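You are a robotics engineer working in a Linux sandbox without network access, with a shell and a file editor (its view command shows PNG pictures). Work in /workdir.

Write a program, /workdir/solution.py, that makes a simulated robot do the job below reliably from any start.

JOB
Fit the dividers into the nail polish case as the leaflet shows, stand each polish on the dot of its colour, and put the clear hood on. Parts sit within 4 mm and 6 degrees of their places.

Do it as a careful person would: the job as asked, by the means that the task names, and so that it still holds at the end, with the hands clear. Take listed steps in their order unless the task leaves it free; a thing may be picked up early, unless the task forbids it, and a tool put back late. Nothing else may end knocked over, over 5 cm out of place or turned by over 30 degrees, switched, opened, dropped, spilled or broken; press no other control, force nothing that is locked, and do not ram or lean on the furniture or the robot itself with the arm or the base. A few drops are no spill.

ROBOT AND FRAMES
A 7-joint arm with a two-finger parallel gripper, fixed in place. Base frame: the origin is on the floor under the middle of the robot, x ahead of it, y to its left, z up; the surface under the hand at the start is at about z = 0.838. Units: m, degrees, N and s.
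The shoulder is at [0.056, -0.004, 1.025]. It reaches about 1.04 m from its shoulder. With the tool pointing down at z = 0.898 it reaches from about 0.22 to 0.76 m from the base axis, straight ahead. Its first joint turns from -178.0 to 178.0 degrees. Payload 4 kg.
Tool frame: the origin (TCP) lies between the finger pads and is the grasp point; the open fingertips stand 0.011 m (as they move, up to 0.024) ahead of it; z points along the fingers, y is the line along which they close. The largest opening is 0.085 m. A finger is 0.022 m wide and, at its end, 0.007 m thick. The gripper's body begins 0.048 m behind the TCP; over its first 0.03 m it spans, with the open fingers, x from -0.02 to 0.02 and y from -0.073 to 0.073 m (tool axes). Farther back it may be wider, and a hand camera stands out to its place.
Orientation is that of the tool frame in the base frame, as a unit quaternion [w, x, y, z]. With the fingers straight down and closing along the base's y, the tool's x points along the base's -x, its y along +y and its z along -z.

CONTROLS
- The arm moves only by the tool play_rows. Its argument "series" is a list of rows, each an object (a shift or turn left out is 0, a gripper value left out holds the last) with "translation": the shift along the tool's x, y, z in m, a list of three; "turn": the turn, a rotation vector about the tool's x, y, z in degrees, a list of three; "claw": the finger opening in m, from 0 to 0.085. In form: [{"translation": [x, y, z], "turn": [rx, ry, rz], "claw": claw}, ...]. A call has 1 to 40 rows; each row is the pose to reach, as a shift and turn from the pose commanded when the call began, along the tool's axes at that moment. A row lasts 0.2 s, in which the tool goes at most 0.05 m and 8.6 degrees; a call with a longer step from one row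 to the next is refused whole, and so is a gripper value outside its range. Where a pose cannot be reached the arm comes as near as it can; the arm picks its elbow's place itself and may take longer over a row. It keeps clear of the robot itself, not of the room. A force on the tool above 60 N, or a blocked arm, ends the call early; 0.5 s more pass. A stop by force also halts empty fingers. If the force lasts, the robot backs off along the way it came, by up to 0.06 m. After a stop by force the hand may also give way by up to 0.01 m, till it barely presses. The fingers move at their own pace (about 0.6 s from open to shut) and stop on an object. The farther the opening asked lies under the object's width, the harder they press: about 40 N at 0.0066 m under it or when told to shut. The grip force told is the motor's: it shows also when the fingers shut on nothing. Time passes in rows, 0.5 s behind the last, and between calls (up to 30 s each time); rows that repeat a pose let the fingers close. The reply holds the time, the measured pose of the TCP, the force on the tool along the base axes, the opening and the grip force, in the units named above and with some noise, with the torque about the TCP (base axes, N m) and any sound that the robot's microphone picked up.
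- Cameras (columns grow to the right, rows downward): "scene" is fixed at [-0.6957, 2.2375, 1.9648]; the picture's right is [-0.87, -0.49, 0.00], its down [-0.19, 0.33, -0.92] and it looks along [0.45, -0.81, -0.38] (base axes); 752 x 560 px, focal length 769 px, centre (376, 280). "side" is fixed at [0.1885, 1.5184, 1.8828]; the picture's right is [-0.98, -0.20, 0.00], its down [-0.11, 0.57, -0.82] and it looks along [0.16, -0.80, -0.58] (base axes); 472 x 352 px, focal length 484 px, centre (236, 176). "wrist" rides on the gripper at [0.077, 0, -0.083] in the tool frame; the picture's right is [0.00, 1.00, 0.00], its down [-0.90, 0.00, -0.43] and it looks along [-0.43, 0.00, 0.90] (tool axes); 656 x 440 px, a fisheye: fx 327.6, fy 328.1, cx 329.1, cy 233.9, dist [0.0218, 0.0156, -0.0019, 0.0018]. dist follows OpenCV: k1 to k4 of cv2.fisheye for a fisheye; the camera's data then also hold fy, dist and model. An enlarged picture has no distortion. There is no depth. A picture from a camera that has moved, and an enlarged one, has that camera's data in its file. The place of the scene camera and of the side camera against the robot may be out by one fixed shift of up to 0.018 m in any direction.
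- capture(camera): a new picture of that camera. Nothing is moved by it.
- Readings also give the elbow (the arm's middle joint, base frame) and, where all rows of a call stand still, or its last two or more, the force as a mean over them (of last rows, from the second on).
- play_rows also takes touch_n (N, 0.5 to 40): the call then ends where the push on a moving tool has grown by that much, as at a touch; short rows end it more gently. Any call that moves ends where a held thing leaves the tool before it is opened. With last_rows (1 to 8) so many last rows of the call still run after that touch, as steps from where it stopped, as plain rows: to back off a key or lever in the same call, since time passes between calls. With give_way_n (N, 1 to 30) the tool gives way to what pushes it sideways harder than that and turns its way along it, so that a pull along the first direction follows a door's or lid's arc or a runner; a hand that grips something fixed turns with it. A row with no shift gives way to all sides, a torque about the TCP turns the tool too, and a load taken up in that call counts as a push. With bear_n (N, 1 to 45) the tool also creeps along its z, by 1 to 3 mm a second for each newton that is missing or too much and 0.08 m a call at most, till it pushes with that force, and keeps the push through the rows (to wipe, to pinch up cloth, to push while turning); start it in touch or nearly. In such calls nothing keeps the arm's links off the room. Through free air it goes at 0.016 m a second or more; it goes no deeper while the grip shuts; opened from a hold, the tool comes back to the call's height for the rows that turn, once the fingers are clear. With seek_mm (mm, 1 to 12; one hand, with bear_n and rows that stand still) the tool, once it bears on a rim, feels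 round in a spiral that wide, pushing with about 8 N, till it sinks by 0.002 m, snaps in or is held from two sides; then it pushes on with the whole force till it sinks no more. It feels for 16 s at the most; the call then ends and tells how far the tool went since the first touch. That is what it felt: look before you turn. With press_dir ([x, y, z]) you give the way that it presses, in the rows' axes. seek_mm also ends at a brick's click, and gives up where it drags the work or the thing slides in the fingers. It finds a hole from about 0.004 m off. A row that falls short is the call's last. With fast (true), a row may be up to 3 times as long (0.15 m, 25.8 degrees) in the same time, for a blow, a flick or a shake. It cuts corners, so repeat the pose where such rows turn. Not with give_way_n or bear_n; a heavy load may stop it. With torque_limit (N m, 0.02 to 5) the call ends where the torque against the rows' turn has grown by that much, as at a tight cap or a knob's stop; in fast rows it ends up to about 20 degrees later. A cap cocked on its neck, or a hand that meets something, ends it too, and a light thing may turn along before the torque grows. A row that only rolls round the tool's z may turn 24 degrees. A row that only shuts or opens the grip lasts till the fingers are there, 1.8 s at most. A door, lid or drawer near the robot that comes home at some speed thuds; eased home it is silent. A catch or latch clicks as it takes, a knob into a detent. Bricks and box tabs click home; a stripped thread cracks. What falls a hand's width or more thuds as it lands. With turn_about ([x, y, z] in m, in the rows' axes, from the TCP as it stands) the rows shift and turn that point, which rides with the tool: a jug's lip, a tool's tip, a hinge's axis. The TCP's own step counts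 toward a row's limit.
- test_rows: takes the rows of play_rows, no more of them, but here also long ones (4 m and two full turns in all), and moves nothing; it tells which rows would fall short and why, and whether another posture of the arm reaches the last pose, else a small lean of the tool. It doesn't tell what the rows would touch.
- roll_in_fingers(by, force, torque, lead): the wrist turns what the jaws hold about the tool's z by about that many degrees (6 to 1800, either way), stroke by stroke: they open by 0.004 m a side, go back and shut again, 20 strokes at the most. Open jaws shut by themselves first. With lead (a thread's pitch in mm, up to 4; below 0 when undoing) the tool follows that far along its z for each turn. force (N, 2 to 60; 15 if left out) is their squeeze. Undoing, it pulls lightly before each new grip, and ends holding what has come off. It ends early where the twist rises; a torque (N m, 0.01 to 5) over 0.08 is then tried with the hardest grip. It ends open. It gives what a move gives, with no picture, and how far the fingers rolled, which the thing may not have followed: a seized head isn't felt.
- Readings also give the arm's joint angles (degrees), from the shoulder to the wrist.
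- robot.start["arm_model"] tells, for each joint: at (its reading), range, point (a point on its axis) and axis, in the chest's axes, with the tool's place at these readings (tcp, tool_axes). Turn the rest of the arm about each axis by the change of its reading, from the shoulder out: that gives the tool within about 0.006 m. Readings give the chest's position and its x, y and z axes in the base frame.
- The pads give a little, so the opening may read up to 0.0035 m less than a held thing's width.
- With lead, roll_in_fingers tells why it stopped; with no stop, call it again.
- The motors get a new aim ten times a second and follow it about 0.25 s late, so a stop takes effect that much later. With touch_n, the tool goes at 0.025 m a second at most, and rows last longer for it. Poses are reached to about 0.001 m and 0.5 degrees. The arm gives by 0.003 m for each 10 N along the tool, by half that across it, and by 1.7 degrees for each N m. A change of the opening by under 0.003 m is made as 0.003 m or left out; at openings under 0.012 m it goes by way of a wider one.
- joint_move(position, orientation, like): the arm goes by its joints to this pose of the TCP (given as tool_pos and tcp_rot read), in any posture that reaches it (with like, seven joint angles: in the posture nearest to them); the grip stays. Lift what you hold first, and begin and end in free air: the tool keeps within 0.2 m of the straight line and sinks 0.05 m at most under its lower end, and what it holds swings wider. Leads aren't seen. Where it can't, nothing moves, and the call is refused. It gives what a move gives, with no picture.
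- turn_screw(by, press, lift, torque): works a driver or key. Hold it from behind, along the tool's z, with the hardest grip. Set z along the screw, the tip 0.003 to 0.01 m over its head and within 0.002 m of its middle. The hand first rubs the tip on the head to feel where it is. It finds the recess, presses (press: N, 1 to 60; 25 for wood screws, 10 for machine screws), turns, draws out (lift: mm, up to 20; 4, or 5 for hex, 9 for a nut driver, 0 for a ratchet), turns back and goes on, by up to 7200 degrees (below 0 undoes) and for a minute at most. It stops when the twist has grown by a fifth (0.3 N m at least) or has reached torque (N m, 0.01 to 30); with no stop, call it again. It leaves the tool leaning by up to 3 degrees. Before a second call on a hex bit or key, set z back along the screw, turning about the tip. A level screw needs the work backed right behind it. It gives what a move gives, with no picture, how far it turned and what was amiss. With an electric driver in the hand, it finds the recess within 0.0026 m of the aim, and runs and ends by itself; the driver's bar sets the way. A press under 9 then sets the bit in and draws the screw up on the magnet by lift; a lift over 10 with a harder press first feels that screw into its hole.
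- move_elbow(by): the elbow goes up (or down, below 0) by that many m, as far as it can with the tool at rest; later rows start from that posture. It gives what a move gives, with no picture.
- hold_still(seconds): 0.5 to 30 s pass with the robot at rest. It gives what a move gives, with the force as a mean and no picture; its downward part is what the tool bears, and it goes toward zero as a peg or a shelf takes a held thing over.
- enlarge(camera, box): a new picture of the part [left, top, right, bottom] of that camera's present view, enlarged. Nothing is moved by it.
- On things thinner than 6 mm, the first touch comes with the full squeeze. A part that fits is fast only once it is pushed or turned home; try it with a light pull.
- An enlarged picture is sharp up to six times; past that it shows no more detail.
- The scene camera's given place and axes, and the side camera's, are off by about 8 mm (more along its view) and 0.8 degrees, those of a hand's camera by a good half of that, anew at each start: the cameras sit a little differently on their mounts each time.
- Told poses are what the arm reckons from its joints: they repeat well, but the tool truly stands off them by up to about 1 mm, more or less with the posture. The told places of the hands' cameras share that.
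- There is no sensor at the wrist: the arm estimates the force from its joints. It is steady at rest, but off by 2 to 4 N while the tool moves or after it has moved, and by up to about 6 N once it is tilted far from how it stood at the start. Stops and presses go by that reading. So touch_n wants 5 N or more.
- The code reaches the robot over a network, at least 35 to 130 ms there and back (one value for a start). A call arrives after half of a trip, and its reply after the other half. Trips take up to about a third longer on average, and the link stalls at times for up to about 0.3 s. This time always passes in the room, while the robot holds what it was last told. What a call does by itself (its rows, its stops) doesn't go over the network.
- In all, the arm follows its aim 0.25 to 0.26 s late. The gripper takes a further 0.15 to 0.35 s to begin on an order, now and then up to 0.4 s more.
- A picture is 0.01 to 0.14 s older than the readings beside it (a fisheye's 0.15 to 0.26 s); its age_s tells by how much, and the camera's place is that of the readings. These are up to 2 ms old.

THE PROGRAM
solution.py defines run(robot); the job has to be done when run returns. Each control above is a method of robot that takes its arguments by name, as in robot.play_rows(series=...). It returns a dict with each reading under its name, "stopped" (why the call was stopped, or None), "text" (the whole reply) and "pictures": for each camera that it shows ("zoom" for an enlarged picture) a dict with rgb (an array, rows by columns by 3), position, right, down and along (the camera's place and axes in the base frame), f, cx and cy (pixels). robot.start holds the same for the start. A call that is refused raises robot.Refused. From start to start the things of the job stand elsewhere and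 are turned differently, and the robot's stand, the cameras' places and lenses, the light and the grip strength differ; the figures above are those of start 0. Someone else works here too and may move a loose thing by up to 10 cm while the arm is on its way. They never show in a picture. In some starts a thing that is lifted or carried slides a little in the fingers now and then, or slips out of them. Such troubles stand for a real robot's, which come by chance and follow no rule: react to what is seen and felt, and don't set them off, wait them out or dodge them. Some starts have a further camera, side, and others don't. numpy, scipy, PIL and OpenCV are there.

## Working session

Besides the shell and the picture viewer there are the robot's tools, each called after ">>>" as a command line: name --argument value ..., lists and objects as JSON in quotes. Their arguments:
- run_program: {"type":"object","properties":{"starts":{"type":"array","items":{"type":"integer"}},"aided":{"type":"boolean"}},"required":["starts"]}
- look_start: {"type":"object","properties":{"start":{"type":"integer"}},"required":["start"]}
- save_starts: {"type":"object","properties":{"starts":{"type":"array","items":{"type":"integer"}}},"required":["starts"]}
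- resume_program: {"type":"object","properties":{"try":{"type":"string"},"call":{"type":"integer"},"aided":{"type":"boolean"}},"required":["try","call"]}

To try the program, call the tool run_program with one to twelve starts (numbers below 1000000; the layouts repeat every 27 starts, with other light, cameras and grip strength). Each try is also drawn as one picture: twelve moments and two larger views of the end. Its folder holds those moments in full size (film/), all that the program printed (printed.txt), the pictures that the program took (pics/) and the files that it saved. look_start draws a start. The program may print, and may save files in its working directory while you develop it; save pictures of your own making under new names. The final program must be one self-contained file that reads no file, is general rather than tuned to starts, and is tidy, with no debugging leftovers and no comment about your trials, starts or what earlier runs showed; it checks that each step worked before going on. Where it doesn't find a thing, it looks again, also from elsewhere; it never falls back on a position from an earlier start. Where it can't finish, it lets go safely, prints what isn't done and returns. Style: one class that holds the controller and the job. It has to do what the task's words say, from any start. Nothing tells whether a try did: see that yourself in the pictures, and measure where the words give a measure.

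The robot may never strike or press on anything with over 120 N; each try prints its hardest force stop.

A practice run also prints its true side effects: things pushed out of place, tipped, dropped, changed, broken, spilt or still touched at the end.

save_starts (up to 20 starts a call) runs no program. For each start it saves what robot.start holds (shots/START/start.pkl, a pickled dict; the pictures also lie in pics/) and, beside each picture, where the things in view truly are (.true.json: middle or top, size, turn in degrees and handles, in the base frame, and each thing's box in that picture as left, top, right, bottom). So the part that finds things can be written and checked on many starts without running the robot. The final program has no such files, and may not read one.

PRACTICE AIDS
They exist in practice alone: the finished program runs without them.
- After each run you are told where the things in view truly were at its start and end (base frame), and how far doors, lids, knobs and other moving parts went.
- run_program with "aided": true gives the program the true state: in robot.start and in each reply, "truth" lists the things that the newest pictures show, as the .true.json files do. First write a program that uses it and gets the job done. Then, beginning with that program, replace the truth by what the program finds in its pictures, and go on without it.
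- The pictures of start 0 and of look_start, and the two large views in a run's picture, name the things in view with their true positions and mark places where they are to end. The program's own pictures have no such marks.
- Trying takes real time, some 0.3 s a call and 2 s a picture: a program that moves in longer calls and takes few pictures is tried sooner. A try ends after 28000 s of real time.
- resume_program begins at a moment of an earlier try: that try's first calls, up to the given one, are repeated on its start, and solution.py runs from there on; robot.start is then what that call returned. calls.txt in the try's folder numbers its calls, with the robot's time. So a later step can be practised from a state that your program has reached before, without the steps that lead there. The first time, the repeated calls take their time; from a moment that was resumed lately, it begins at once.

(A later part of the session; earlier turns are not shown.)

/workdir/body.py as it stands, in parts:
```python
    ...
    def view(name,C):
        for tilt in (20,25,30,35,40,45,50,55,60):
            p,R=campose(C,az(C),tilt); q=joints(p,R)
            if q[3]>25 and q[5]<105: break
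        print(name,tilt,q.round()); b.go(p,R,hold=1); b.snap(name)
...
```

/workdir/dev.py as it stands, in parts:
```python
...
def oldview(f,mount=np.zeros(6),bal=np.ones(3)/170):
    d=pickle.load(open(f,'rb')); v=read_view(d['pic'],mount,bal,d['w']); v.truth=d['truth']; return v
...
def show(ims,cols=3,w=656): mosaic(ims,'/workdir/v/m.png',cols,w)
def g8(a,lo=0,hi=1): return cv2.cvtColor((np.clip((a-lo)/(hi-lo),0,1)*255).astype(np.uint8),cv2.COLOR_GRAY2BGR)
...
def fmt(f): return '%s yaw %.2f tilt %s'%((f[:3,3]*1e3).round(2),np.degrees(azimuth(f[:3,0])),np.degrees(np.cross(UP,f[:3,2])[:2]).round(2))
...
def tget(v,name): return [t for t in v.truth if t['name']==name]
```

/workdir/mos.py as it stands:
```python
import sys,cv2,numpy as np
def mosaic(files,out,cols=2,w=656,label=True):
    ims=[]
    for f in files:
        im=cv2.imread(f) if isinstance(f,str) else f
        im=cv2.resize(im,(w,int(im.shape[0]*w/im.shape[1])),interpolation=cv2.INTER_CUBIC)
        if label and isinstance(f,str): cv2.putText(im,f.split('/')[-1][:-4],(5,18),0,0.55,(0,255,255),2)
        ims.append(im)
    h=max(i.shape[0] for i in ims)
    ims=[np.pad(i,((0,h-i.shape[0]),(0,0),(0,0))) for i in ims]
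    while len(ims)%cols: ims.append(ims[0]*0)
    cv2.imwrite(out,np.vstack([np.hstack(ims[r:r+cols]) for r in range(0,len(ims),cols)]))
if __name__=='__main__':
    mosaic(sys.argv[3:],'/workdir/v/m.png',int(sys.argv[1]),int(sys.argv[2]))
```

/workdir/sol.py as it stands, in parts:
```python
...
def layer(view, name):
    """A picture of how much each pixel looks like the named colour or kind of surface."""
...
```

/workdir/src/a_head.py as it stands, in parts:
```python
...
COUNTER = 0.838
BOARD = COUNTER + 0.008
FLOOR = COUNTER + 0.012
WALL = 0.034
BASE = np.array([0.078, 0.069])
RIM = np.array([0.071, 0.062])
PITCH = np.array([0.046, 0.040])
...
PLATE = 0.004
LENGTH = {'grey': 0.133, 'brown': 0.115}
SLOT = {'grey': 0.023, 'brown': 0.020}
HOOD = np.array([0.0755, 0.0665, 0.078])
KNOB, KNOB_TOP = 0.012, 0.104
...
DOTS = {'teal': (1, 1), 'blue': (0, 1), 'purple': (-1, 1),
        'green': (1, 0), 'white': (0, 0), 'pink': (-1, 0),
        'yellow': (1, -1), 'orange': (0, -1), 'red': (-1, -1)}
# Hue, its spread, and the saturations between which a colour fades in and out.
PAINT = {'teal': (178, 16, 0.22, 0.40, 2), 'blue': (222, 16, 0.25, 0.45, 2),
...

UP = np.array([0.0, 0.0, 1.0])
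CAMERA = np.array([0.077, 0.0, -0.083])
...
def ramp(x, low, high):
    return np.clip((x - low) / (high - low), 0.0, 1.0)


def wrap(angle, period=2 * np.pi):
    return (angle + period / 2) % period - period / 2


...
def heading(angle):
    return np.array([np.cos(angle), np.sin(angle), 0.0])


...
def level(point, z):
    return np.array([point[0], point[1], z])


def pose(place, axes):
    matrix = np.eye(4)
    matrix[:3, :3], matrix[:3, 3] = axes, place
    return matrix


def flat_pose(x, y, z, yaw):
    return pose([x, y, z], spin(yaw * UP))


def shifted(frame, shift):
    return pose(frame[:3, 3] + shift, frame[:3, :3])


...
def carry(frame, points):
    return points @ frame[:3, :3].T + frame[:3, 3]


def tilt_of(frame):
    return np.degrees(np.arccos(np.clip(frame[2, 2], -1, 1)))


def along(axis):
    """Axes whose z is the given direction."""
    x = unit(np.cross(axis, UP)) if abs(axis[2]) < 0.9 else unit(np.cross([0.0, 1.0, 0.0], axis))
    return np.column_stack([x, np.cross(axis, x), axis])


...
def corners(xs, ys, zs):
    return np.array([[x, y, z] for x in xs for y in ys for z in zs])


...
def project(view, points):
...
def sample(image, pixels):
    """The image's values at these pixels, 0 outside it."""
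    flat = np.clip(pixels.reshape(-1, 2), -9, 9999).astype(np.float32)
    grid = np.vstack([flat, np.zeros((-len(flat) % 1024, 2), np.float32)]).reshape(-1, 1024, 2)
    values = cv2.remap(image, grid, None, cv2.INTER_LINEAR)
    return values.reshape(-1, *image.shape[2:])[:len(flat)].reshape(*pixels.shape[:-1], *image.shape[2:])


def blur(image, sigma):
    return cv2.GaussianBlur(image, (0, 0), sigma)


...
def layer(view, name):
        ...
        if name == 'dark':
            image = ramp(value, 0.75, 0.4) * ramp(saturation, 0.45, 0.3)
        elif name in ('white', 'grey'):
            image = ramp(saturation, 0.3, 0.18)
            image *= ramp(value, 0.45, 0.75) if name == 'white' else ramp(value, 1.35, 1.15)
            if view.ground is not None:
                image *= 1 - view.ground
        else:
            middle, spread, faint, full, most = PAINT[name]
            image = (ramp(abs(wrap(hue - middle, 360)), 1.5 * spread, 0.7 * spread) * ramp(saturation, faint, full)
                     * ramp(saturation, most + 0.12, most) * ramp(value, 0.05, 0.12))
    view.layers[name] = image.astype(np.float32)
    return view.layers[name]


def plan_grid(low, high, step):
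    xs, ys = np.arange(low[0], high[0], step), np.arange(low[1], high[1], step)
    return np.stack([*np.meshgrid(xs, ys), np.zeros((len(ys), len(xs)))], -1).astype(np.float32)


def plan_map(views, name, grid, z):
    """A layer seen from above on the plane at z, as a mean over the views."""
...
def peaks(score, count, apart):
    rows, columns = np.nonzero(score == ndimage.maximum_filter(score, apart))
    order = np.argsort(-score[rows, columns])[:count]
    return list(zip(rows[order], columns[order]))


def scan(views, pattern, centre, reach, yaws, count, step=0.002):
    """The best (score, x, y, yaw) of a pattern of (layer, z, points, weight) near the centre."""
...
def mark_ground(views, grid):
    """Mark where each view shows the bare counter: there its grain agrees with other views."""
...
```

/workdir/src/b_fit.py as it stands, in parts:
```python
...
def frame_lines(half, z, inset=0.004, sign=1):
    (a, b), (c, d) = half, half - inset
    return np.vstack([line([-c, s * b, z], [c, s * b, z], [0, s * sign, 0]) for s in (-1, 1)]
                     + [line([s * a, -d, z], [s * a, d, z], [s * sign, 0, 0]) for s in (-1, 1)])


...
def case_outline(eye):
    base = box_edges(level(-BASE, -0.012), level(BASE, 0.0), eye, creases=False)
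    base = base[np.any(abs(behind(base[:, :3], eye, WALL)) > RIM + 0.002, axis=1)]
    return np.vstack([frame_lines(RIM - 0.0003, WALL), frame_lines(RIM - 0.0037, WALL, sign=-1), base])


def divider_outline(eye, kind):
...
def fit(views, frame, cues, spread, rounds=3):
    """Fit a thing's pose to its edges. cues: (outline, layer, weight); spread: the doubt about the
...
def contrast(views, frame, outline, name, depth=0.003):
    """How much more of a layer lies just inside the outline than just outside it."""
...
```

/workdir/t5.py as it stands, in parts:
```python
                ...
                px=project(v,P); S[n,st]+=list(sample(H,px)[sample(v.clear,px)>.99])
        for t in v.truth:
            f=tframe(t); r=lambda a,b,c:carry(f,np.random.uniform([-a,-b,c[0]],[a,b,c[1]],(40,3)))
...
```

View /workdir/v/m.png

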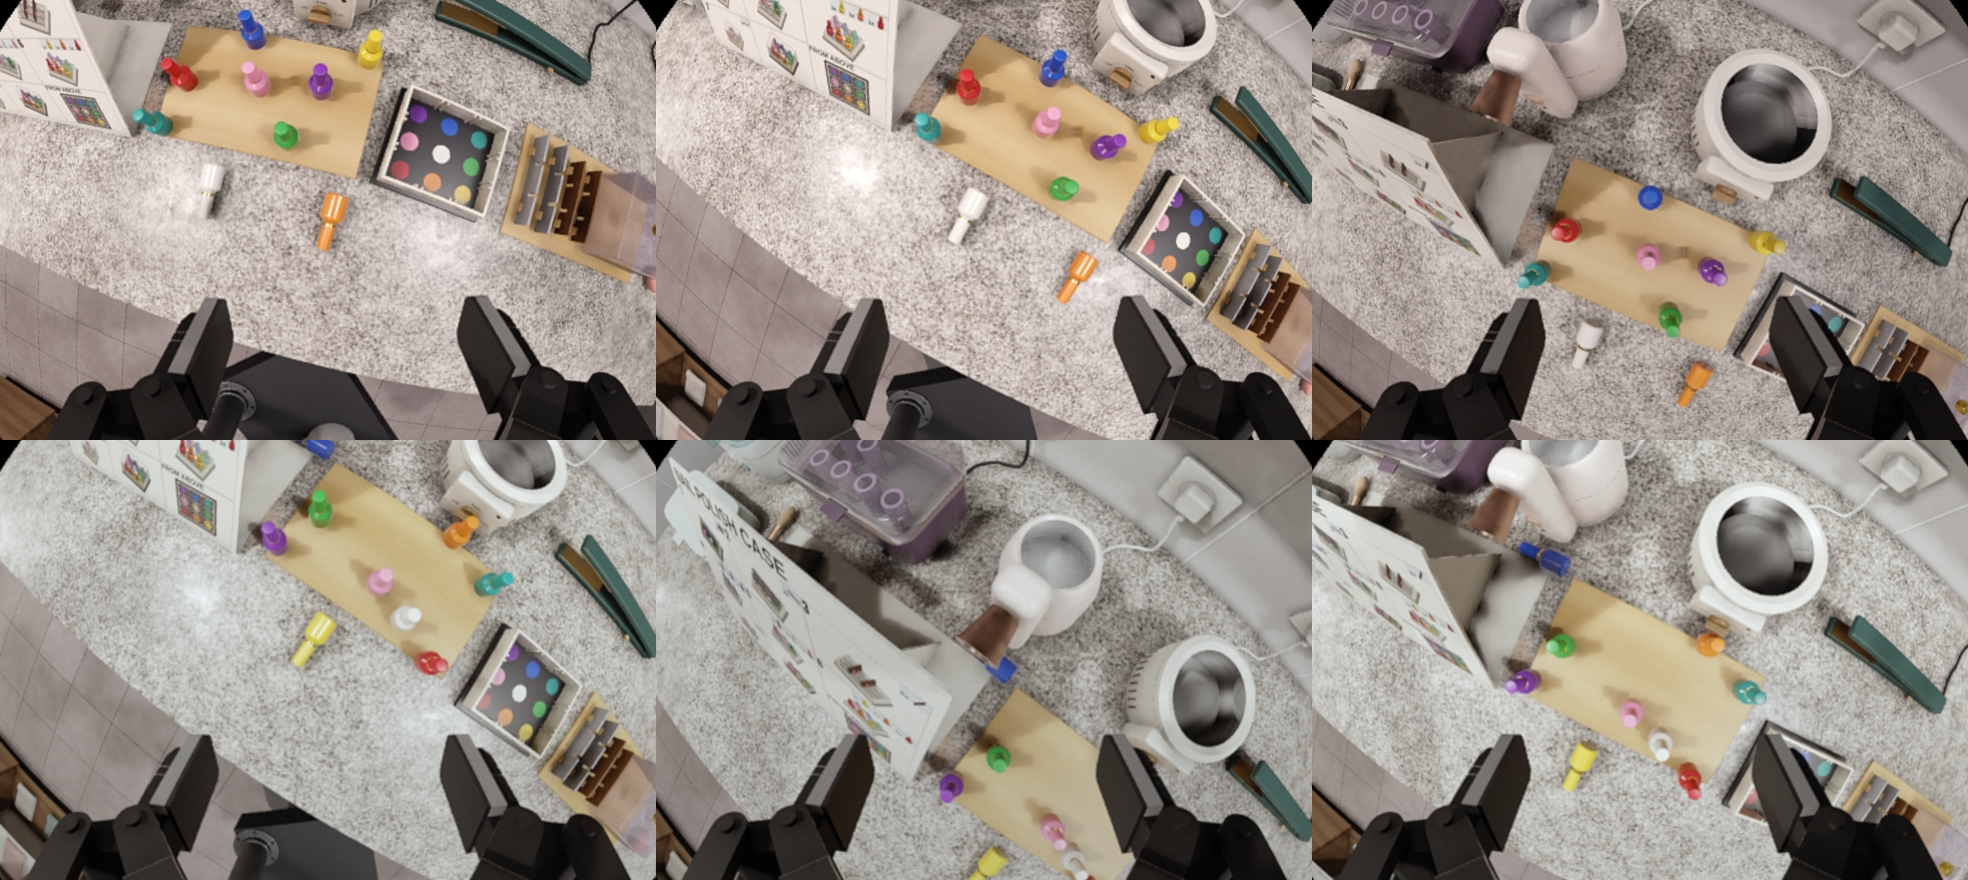

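```bash
cd /workdir && sed -i "s/        for t in v.truth:/        for t in [t for t in v.truth if 'foot_top_z' in t]:/" t5.py && python3 t5.py
```

```text
brown side  |  29  30  32 s0.37 0.51 0.64 v0.49 0.63 0.72 t-0.42 -0.07 |  25  28  30 s0.35 0.51 0.64 v0.40 0.56 0.71 t-0.25 0.04 |  25  28  30 s0.26 0.47 0.64 v0.50 0.69 0.95 t-0.32 0.06
brown top   |  28  30  32 s0.32 0.43 0.49 v0.64 0.73 0.78 t-0.22 -0.03 |  25  29  32 s0.28 0.41 0.47 v0.47 0.73 0.79 t-0.23 0.06 |  25  27  30 s0.23 0.36 0.46 v0.72 0.81 0.98 t-0.13 0.06
counter     | -154 -151 -148 s0.03 0.05 0.07 v0.95 1.07 1.19 t-0.01 0.00 | -149 -144 -140 s0.03 0.05 0.07 v0.97 1.06 1.19 t0.00 0.04 | -142 -139 -115 s0.02 0.05 0.07 v1.00 1.12 1.26 t0.03 0.06
floor       | -143 -134 -127 s0.09 0.09 0.09 v0.40 0.55 0.84 t0.05 0.15 | -142 -135 -125 s0.08 0.09 0.10 v0.38 0.52 0.81 t0.06 0.15 | -131 -111 -93 s0.06 0.07 0.07 v0.45 0.59 0.85 t0.10 0.22
grey side   | -119  24  97 s0.03 0.06 0.16 v0.36 0.62 0.86 t-0.00 0.08 | -138 -64  61 s0.03 0.05 0.11 v0.34 0.65 0.89 t0.02 0.11 | -112  14  40 s0.03 0.06 0.17 v0.43 0.62 1.03 t0.07 0.14
grey top    | -143  34 126 s0.02 0.04 0.07 v0.60 0.89 0.99 t-0.04 0.05 | -139 -120  98 s0.02 0.04 0.08 v0.65 0.87 0.97 t-0.01 0.08 | -122 -84  65 s0.02 0.03 0.05 v0.69 0.98 1.08 t0.04 0.11
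hood        | -92  11  19 s0.07 0.09 0.13 v0.81 0.93 0.98 t0.09 0.27 | -91 -10  17 s0.06 0.08 0.12 v0.75 0.88 0.96 t0.12 0.30 | -89   3  13 s0.06 0.08 0.10 v0.86 1.00 1.11 t0.10 0.29
knob        |  48  51  76 s0.08 0.44 0.61 v0.83 1.01 1.30 t-1.43 -0.23 | -148  49  51 s0.09 0.48 0.59 v0.82 0.98 1.58 t-1.39 0.01 | -148  49  54 s0.12 0.38 0.53 v1.07 1.20 1.52 t-1.17 0.01
rim         | -162 -158 -154 s0.04 0.05 0.06 v1.12 1.18 1.24 t-0.05 -0.02 | -155 -149 -142 s0.04 0.05 0.07 v1.08 1.15 1.23 t-0.02 0.02 | -147 -144 -139 s0.04 0.05 0.05 v1.17 1.25 1.34 t0.01 0.04
wood        |  40  42  45 s0.26 0.31 0.41 v0.83 0.95 1.00 t-0.45 -0.31 |  18  40  43 s0.24 0.31 0.36 v0.92 1.06 1.10 t-0.40 0.13 |  39  44  45 s0.21 0.26 0.32 v1.04 1.14 1.21 t-0.41 -0.25
```

```bash
cd /workdir && python3 - <<'E'
s=open('src/a_head.py').read()
a=s.index("# Hue, its spread"); b=s.index("UP = np.array")
s=s[:a]+'''# A colour's range of hue, how softly that ends, and the saturations at which it is full and gone again.
PAINT = {'teal': (165, 192, 10, 0.33, 2), 'blue': (215, 240, 10, 0.40, 2), 'purple': (262, 292, 10, 0.40, 2),
         'green': (95, 145, 12, 0.36, 2), 'pink': (308, 343, 8, 0.18, 0.62), 'yellow': (51, 66, 4, 0.38, 2),
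         'orange': (20, 34, 4, 0.52, 2), 'red': (348, 371, 7, 0.52, 2), 'wood': (37, 48, 4, 0.20, 0.8),
         'brown': (8, 30, 5, 0.30, 2), 'brass': (44, 58, 4, 0.48, 2)}

'''+s[b:]
a=s.index("            middle, spread, faint"); b=s.index("    view.layers[name] = image.astype")
s=s[:a]+'''            low, high, soft, full, gone = PAINT[name]
            image = (ramp(abs(wrap(hue - (low + high) / 2, 360)) - (high - low) / 2, soft, 0) * ramp(value, 0.05, 0.12)
                     * ramp(saturation, 0.6 * full, full) * ramp(saturation, gone, gone - 0.12))
'''+s[b:]
s=s.replace("RIM = np.array([0.071, 0.062])","RIM = np.array([0.0707, 0.0616])")
s=s.replace("LENGTH = {'grey': 0.133, 'brown': 0.115}","LENGTH = {'grey': 0.1312, 'brown': 0.1132}")
s=s.replace("0.0665, 0.078])","0.0665, 0.0787])")
open('src/a_head.py','w').write(s)
s=open('src/b_fit.py').read()
s=s.replace("frame_lines(RIM - 0.0003, WALL), frame_lines(RIM - 0.0037, WALL, sign=-1)","frame_lines(RIM, WALL), frame_lines(RIM - PLATE, WALL, sign=-1)")
open('src/b_fit.py','w').write(s)
E
cat > src/c_find.py <<'E'


# ------------------------------------------------------------------ finding things

def patch(half, count, middle=(0.0, 0.0)):
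    xs, ys = (np.linspace(-h, h, n) + m for h, n, m in zip(half, count, middle))
    return corners(xs, ys, (0.0,))[:, :2]


def border(half, count=5):
    points = patch(half, (count, count))
    return points[np.any(abs(points) >= np.array(half) - 1e-9, axis=1)]


def outline_of(name):
    if name in DOTS:
        return polish_outline
    if name in LENGTH:
        return lambda eye: divider_outline(eye, name)
    return hood_outline if name == 'hood' else case_outline


def cues_of(name):
    outline = outline_of(name)
    if name in DOTS:
        return [(outline, name, 1.0), (outline, 'edges', 0.6)]
    if name == 'hood':
        return [(outline, 'tint', 1.0), (outline, 'edges', 0.4), (knob_outline, 'edges', 0.6)]
    return [(outline, 'edges', 1.0)] + [(dots_outline, 'light', 1.0)] * (name == 'case')


def nearest_views(views, point, count):
    showing = [view for view in views if sample(view.clear, project(view, point[None]))[0] > 0.99]
    return sorted(showing, key=lambda view: np.linalg.norm(view.place - point))[:count]


def find_case(views, centre, reach):
    pattern = [(colour, FLOOR, PITCH * np.array([DOTS[colour]]), 0.1) for colour in DOTS]
    pattern += [('white', FLOOR + WALL, border(RIM - 0.002), 0.5), ('dark', FLOOR + WALL, border(RIM - 0.002), -0.3),
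                ('dark', FLOOR, border(BASE - 0.003), 0.3), ('dark', FLOOR, patch(PITCH * 1.5, (4, 4)) * 0.9, 0.3)]
    found = []
    for score, x, y, yaw in scan(views, pattern, centre, reach, np.radians(np.arange(0, 360, 3)), 2, 0.003):
        frame, support = fit(nearest_views(views, np.array([x, y, FLOOR]), 4), flat_pose(x, y, FLOOR, yaw),
                             cues_of('case'), [3, 3, 0.01, 0.01, 0.01, 2.5])
        found.append((score * support, frame))
    return sorted(found, key=lambda item: -item[0])


def find_row(views, case):
    """A frame on the line of the two boards, level with the case, with x toward the hood."""
    pattern = [('wood', BOARD, patch((0.11, 0.075), (6, 5), (-0.24, 0)), 1.0),
               ('wood', BOARD, patch((0.05, 0.075), (4, 5), (0.17, 0)), 0.7),
               ('wood', BOARD, patch((0.25, 0.11), (8, 2)), -0.7),
               ('tint', BOARD + 0.04, patch((0.04, 0.05), (3, 3), (0.33, 0)), 0.5)]
    _, x, y, yaw = scan(views, pattern, case[:3, 3], 0.1, np.radians(np.arange(0, 360, 3)), 1, 0.006)[0]
    row = flat_pose(x, y, COUNTER, yaw)
    return shifted(row, row[:3, 0] * (row[:3, 0] @ (case[:3, 3] - row[:3, 3])))


def find_hood(views, centre, reach):
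    top = BOARD + HOOD[2]
    pattern = [('brass', BOARD + KNOB_TOP - 0.006, patch((0.006, 0.006), (3, 3)), 0.6),
               ('brass', BOARD + KNOB_TOP - 0.006, border((0.025, 0.025), 3), -0.6),
               ('tint', top, border(HOOD[:2] - 0.006, 6), 2.0), ('tint', top, border(HOOD[:2] + 0.008, 6), -1.5),
               ('tint', top, patch((0.04, 0.04), (2, 2)), 0.5)]
    found = []
    for _, x, y, yaw in scan(views, pattern, centre, reach, np.radians(np.arange(0, 180, 3)), 3, 0.003):
        near = nearest_views(views, np.array([x, y, top]), 3)
        for turn in (0, np.pi / 2):
            frame, support = fit(near, flat_pose(x, y, BOARD, yaw + turn), cues_of('hood'), [4, 4, 3, 0.3, 0.3, 3])
            found.append((support * ramp(contrast(near, frame, knob_outline, 'brass', 0.002), -0.3, 0.3), frame))
    return sorted(found, key=lambda item: -item[0])


def find_dividers(views, kind, centre, reach, count):
    half = LENGTH[kind] / 2
    pattern = [(kind, BOARD + height, patch((half - 0.004, 0), (12, 1)), 0.5) for height in (0.02, 0.03)]
    pattern += [(kind, BOARD + 0.032, patch((half - 0.004, 0.014), (8, 2)), -0.8),
                (kind, BOARD + 0.03, patch((half + 0.006, 0), (2, 1)), -0.2)]
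    found = []
    for _, x, y, yaw in scan(views, pattern, centre, reach, np.radians(np.arange(0, 180, 2)), count):
        near = nearest_views(views, np.array([x, y, BOARD]), 3)
        frame, support = fit(near, flat_pose(x, y, BOARD, yaw), cues_of(kind), [4, 3, 0.5, 2, 0.1, 2])
        found.append((support * ramp(contrast(near, frame, outline_of(kind), kind, 0.002), -0.1, 0.4), frame))
    return sorted(found, key=lambda item: -item[0])


def lying_polish(middle, angle, ground=COUNTER):
    """The pose of a bottle that lies with its body's middle at this place, its cap toward the angle."""
    return pose(level(middle, ground + 0.0147) - 0.016 * heading(angle), along(heading(angle)))


def find_polish(views, colour, centre, reach, count):
    step = 0.003
    grid = plan_grid(centre[:2] - reach - 0.03, centre[:2] + reach + 0.03, step)
    paint = plan_map(views, colour, grid, COUNTER + 0.02)
    blobs = (blur(paint, 0.007 / step) - blur(paint, 0.025 / step))[10:-10, 10:-10]
    found = []
    for j, i in peaks(blobs, count, int(0.04 / step)):
        spot = level(grid[j + 10, i + 10], COUNTER + 0.02)
        near = nearest_views(views, spot, 4)
        if blobs[j, i] < 0.25 * blobs.max() or not near:
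            continue
        standing = [pose(level(spot, BOARD) + 0.005 * way, np.eye(3)) for way in corners((-1, 0, 1), (-1, 0, 1), (0,))]
        lying = [lying_polish(spot - back * heading(angle), angle)
                 for angle in np.radians(np.arange(0, 360, 15)) for back in (0.0, 0.008)]
        for guesses in (standing, lying):
            guess = max(guesses, key=lambda frame: contrast(near, frame, polish_outline, colour, 0.005))
            frame, support = fit(near, guess, cues_of(colour), [3, 3, 4, 9, 9, 0.01])
            found.append((support * contrast(near, frame, polish_outline, colour), frame))
    return sorted(found, key=lambda item: -item[0])
E
cat > t6.py <<'E'
from dev import *
def axis_err(f,t):
    c=f[:3,3]+.036*f[:3,2]; return '%s tilt %.0f/%d'%(((c-t['centre'])*1e3).round(1),tilt_of(f),t['tilt'])
for st in (4,17,24,19):
    D=f'runs/007_start{st}/'; m,bal,case=pickle.load(open(D+'cal.pk','rb'))
    v0=oldview(D+'s0.pkl',bal=bal)
    t=time.time(); r=find_case([v0],v0.place,.4); print(st,'case',[(round(s,2),fmt(f)) for s,f in r][:1],round(r[1][0],2),fmt(case),round(time.time()-t,1))
    S=[oldview(D+f's{i}.pkl',m,bal) for i in range(10)]
    t=time.time(); row=find_row(S[:1],case); print('row',fmt(row),round(time.time()-t,1))
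    mark_ground(S,plan_grid(case[:2,3]-.6,case[:2,3]+.6,.0015))
    T=S[0].truth
    t=time.time(); r=find_hood(S,carry(row,np.array([.3,0,0])),.2); h=tget(S[0],'clear hood')[0]; print('hood',fmt(r[0][1]),h['centre'],h['yaw'],[round(s,2) for s,f in r],round(time.time()-t,1))
    for k in LENGTH:
        t=time.time(); r=find_dividers(S,k,carry(row,np.array([.2,0,0])),.17,5); print(k,[round(s,2) for s,f in r],[fmt(f) for s,f in r[:2]],[(x['centre'],x['yaw']) for x in T if k in x['name']],round(time.time()-t,1))
    for c in DOTS:
        t=time.time(); r=find_polish(S,c,carry(row,np.array([-.2,0,0])),.33,5); print('  %-7s'%c,axis_err(r[0][1],tget(S[5],c+' nail polish')[0]),[round(s,2) for s,f in r[:5]],round(time.time()-t,1))
E
python3 t6.py
```

```text
4 case [(1.12, '[451.57 340.14 850.  ] yaw -51.45 tilt [-0. -0.]')] 0.17 [453.12 338.97 850.07] yaw -51.30 tilt [0. 0.] 0.8
row [495.29 385.81 838.  ] yaw -42.00 tilt [0. 0.] 0.1
hood [762.27 143.37 844.83] yaw 135.90 tilt [ 0.06 -0.07] [0.761, 0.142, 0.898] -44.0 [np.float64(0.77), np.float64(0.28), np.float64(0.12), np.float64(0.09), np.float64(0.07), np.float64(0.05)] 0.8
grey [np.float64(0.79), np.float64(0.67), np.float64(0.16), np.float64(0.08), np.float64(0.03)] ['[633.73 265.73 845.79] yaw 45.73 tilt [0.2  0.19]', '[606.78 291.93 845.84] yaw 45.97 tilt [0.8  0.83]'] [([0.607, 0.291, 0.863], 46.0), ([0.635, 0.265, 0.863], 46.0)] 0.6
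brown [np.float64(0.66), np.float64(0.63), np.float64(0.27), np.float64(0.06), np.float64(0.05)] ['[660.58 239.1  845.81] yaw 45.87 tilt [0.81 0.84]', '[688.31 212.01 845.93] yaw 46.05 tilt [-0.16 -0.16]'] [([0.662, 0.238, 0.863], 46.0), ([0.689, 0.212, 0.863], 46.0)] 0.6
  teal    [1.1 0.2 0.1] tilt 2/0 [0.38, 0.13, 0.12, 0.12, 0.08] 2.2
  blue    [ 0.3  0.6 -1.5] tilt 0/0 [0.44, 0.11, 0.04, 0.03] 1.0
  purple  [ 0.5  1.5 -1.8] tilt 1/0 [0.42, 0.06, 0.04, 0.02] 0.9
  green   [-0.1  0.2  0.2] tilt 90/91 [0.59, 0.24, 0.16, 0.11, 0.06] 1.3
  white   [0.7 0.2 1.3] tilt 1/0 [0.37, 0.1, 0.08, 0.06, 0.06] 1.8
  pink    [0.5 1.1 0.2] tilt 2/0 [0.52, 0.06, 0.04, 0.03] 0.9
  yellow  [0.7 0.3 1.7] tilt 1/0 [0.45, 0.04, 0.04, 0.01] 0.9
  orange  [-0.6  1.3 -0.7] tilt 2/0 [0.53, 0.13, 0.11, 0.06, 0.06] 2.1
  red     [ 0.7  0.8 -0.8] tilt 0/0 [0.42, 0.04, 0.03, 0.01] 0.9
17 case [(1.05, '[440.46 360.44 850.  ] yaw -52.08 tilt [0. 0.]')] 0.14 [441.62 359.35 849.93] yaw -51.49 tilt [0. 0.] 0.7
row [446.2  364.43 838.  ] yaw -42.00 tilt [0. 0.] 0.1
hood [696.42 132.11 845.44] yaw 137.66 tilt [ 0.05 -0.13] [0.695, 0.132, 0.898] -42.0 [np.float64(0.62), np.float64(0.19), np.float64(0.16), np.float64(0.11), np.float64(0.08), np.float64(0.07)] 0.6
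grey [np.float64(0.61), np.float64(0.59), np.float64(0.18), np.float64(0.15), np.float64(0.09)] ['[537.13 276.44 845.99] yaw 47.87 tilt [-0.27 -0.3 ]', '[565.68 250.39 846.02] yaw 47.63 tilt [-1.13 -1.22]'] [([0.537, 0.275, 0.863], 48.0), ([0.565, 0.25, 0.863], 48.0)] 0.4
brown [np.float64(0.62), np.float64(0.57), np.float64(0.31), np.float64(0.1), np.float64(0.09)] ['[592.31 224.47 845.87] yaw 47.81 tilt [0.91 0.97]', '[621.01 198.51 845.97] yaw 48.20 tilt [0.58 0.62]'] [([0.593, 0.224, 0.863], 48.0), ([0.621, 0.199, 0.863], 48.0)] 0.4
  teal    [ 0.9  1.6 -0.4] tilt 3/0 [0.39, 0.14, 0.11, 0.09, 0.05] 1.4
  blue    [ 0.3  0.9 -2.3] tilt 1/0 [0.41, 0.12, 0.04, 0.03] 0.6
  purple  [ 0.4  0.2 -1.5] tilt 2/0 [0.34, 0.11, 0.03, 0.03] 0.6
  green   [ 1.5  2.5 -0.2] tilt 92/91 [0.75, 0.23, 0.08, 0.03] 0.9
  white   [-0.1  0.7  3.2] tilt 1/0 [0.42, 0.1, 0.08, 0.07, 0.07] 1.6
  pink    [ 0.2  1.3 -0.5] tilt 1/0 [0.35, 0.05, 0.03, 0.02] 0.7
  yellow  [-0.3  0.4  0.6] tilt 0/0 [0.42, 0.05, 0.05, 0.02] 0.6
  orange  [-0.2  0.9 -0.1] tilt 1/0 [0.48, 0.13, 0.1, 0.09, 0.09] 1.3
  red     [ 0.8  0.6 -1. ] tilt 0/0 [0.4, 0.04, 0.04, 0.01] 0.6
24 case [(1.13, '[408.08 405.6  850.  ] yaw -42.53 tilt [ 0. -0.]')] 0.16 [405.51 406.07 849.86] yaw -42.59 tilt [0. 0.] 0.5
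row [417.55 416.91 838.  ] yaw -48.00 tilt [0. 0.] 0.1
hood [654.91 146.68 844.77] yaw 131.69 tilt [ 0.02 -0.1 ] [0.655, 0.147, 0.898] -48.0 [np.float64(0.69), np.float64(0.2), np.float64(0.16), np.float64(0.11), np.float64(0.11), np.float64(0.09)] 0.8
grey [np.float64(0.69), np.float64(0.48), np.float64(0.12), np.float64(0.06), np.float64(0.0)] ['[536.69 278.66 845.81] yaw 41.72 tilt [-0.02 -0.02]', '[512.65 306.98 845.82] yaw 41.72 tilt [0.23 0.2 ]'] [([0.513, 0.307, 0.863], 42.0), ([0.538, 0.278, 0.863], 42.0)] 0.6
brown [np.float64(0.67), np.float64(0.57), np.float64(0.25), np.float64(0.21), np.float64(0.07)] ['[561.02 249.58 845.85] yaw 41.31 tilt [1.05 0.9 ]', '[588.18 222.47 845.94] yaw 40.70 tilt [-0.1  -0.09]'] [([0.563, 0.25, 0.863], 42.0), ([0.588, 0.221, 0.863], 42.0)] 0.6
  teal    [ 0.1 -0.5 -0.2] tilt 1/0 [0.42, 0.09, 0.08, 0.05, 0.02] 1.7
  blue    [-0.6  1.2 -2. ] tilt 91/91 [0.31, 0.25, 0.08, 0.03] 0.9
  purple  [-1.   0.8 -1.1] tilt 1/0 [0.37, 0.05, 0.05, 0.02] 0.9
  green   [-0.1  0.9 -0.3] tilt 0/0 [0.39, 0.05, 0.03, 0.02] 0.9
  white   [-263.3 -293.6  -30.1] tilt 91/0 [0.09, 0.09, 0.08, 0.07, 0.06] 1.6
  pink    [-0.5 -0.1 -0.9] tilt 1/0 [0.27, 0.06, 0.04, 0.03] 0.9
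  yellow  [-0.8 -0.5 -2.1] tilt 92/91 [0.65, 0.21, 0.03, 0.01] 0.9
  orange  [0.9 0.7 0.4] tilt 1/0 [0.56, 0.16, 0.13, 0.07, 0.06] 1.9
  red     [ 0.6  0.3 -1.7] tilt 1/0 [0.41, 0.05, 0.05, 0.02] 0.9
19 case [(1.1, '[446.2  378.19 850.  ] yaw -48.40 tilt [-0. -0.]')] 0.12 [442.32 383.65 850.01] yaw -48.54 tilt [0. 0.] 0.7
row [453.32 394.65 838.  ] yaw -45.00 tilt [0. 0.] 0.1
hood [694.72 136.39 845.6 ] yaw 133.37 tilt [ 0.05 -0.12] [0.694, 0.136, 0.898] -47.0 [np.float64(0.75), np.float64(0.2), np.float64(0.15), np.float64(0.14), np.float64(0.12), np.float64(0.1)] 0.8
grey [np.float64(0.76), np.float64(0.64), np.float64(0.07), np.float64(0.0), np.float64(0.0)] ['[573.17 264.82 845.86] yaw 43.35 tilt [0. 0.]', '[547.48 292.39 845.83] yaw 43.24 tilt [0.04 0.05]'] [([0.547, 0.292, 0.863], 43.0), ([0.573, 0.264, 0.863], 43.0)] 0.6
brown [np.float64(0.78), np.float64(0.68), np.float64(0.34), np.float64(0.11), np.float64(0.1)] ['[598.67 236.82 845.83] yaw 43.12 tilt [0.74 0.67]', '[626.28 209.46 845.91] yaw 43.31 tilt [-0.15 -0.13]'] [([0.599, 0.237, 0.863], 43.0), ([0.625, 0.209, 0.863], 43.0)] 0.6
  teal    [ 0.1  0.1 -1.2] tilt 2/0 [0.42, 0.11, 0.1, 0.08, 0.06] 2.0
  blue    [ 0.4  0.1 -2. ] tilt 1/0 [0.43, 0.12, 0.07, 0.03] 0.8
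  purple  [ 0.5 -0.1 -1.5] tilt 0/0 [0.38, 0.1, 0.05, 0.03] 0.7
  green   [ 0.  -0.4 -1. ] tilt 1/0 [0.45, 0.07, 0.05, 0.02] 0.7
  white   [-5.3 -4.4 -3.4] tilt 95/91 [0.17, 0.13, 0.09, 0.09, 0.06] 1.3
  pink    [-0.2  0.6 -0.5] tilt 0/0 [0.39, 0.09, 0.04, 0.03] 0.6
  yellow  [-0.3 -0.1  1. ] tilt 1/0 [0.52, 0.07, 0.04, 0.02] 0.6
  orange  [-4.4 -4.5 -1.2] tilt 92/91 [0.39, 0.2, 0.19, 0.16, 0.1] 1.3
  red     [-0.4  1.  -0.2] tilt 0/0 [0.5, 0.06, 0.05, 0.02] 0.6
```

```bash
cd /workdir && cat > t7.py <<'E'
from dev import *
ims=[]
for st,ks in ((24,(5,8)),(19,(4,8))):
    D=f'runs/007_start{st}/'; m,bal,case=pickle.load(open(D+'cal.pk','rb'))
    S=[oldview(D+f's{i}.pkl',m,bal) for i in range(10)]
    mark_ground(S,plan_grid(case[:2,3]-.6,case[:2,3]+.6,.0015))
    for k in ks: ims.append(g8(layer(S[k],'white')))
    c=case[:2,3]+[-.15,.15]
    ims.append(cv2.resize(g8(plan_map(S,'white',plan_grid(c-.36,c+.36,.003),COUNTER+.02))[::-1],(656,656))[108:548])
show(ims,3)
E
python3 t7.py
```

```text
(no output)
```

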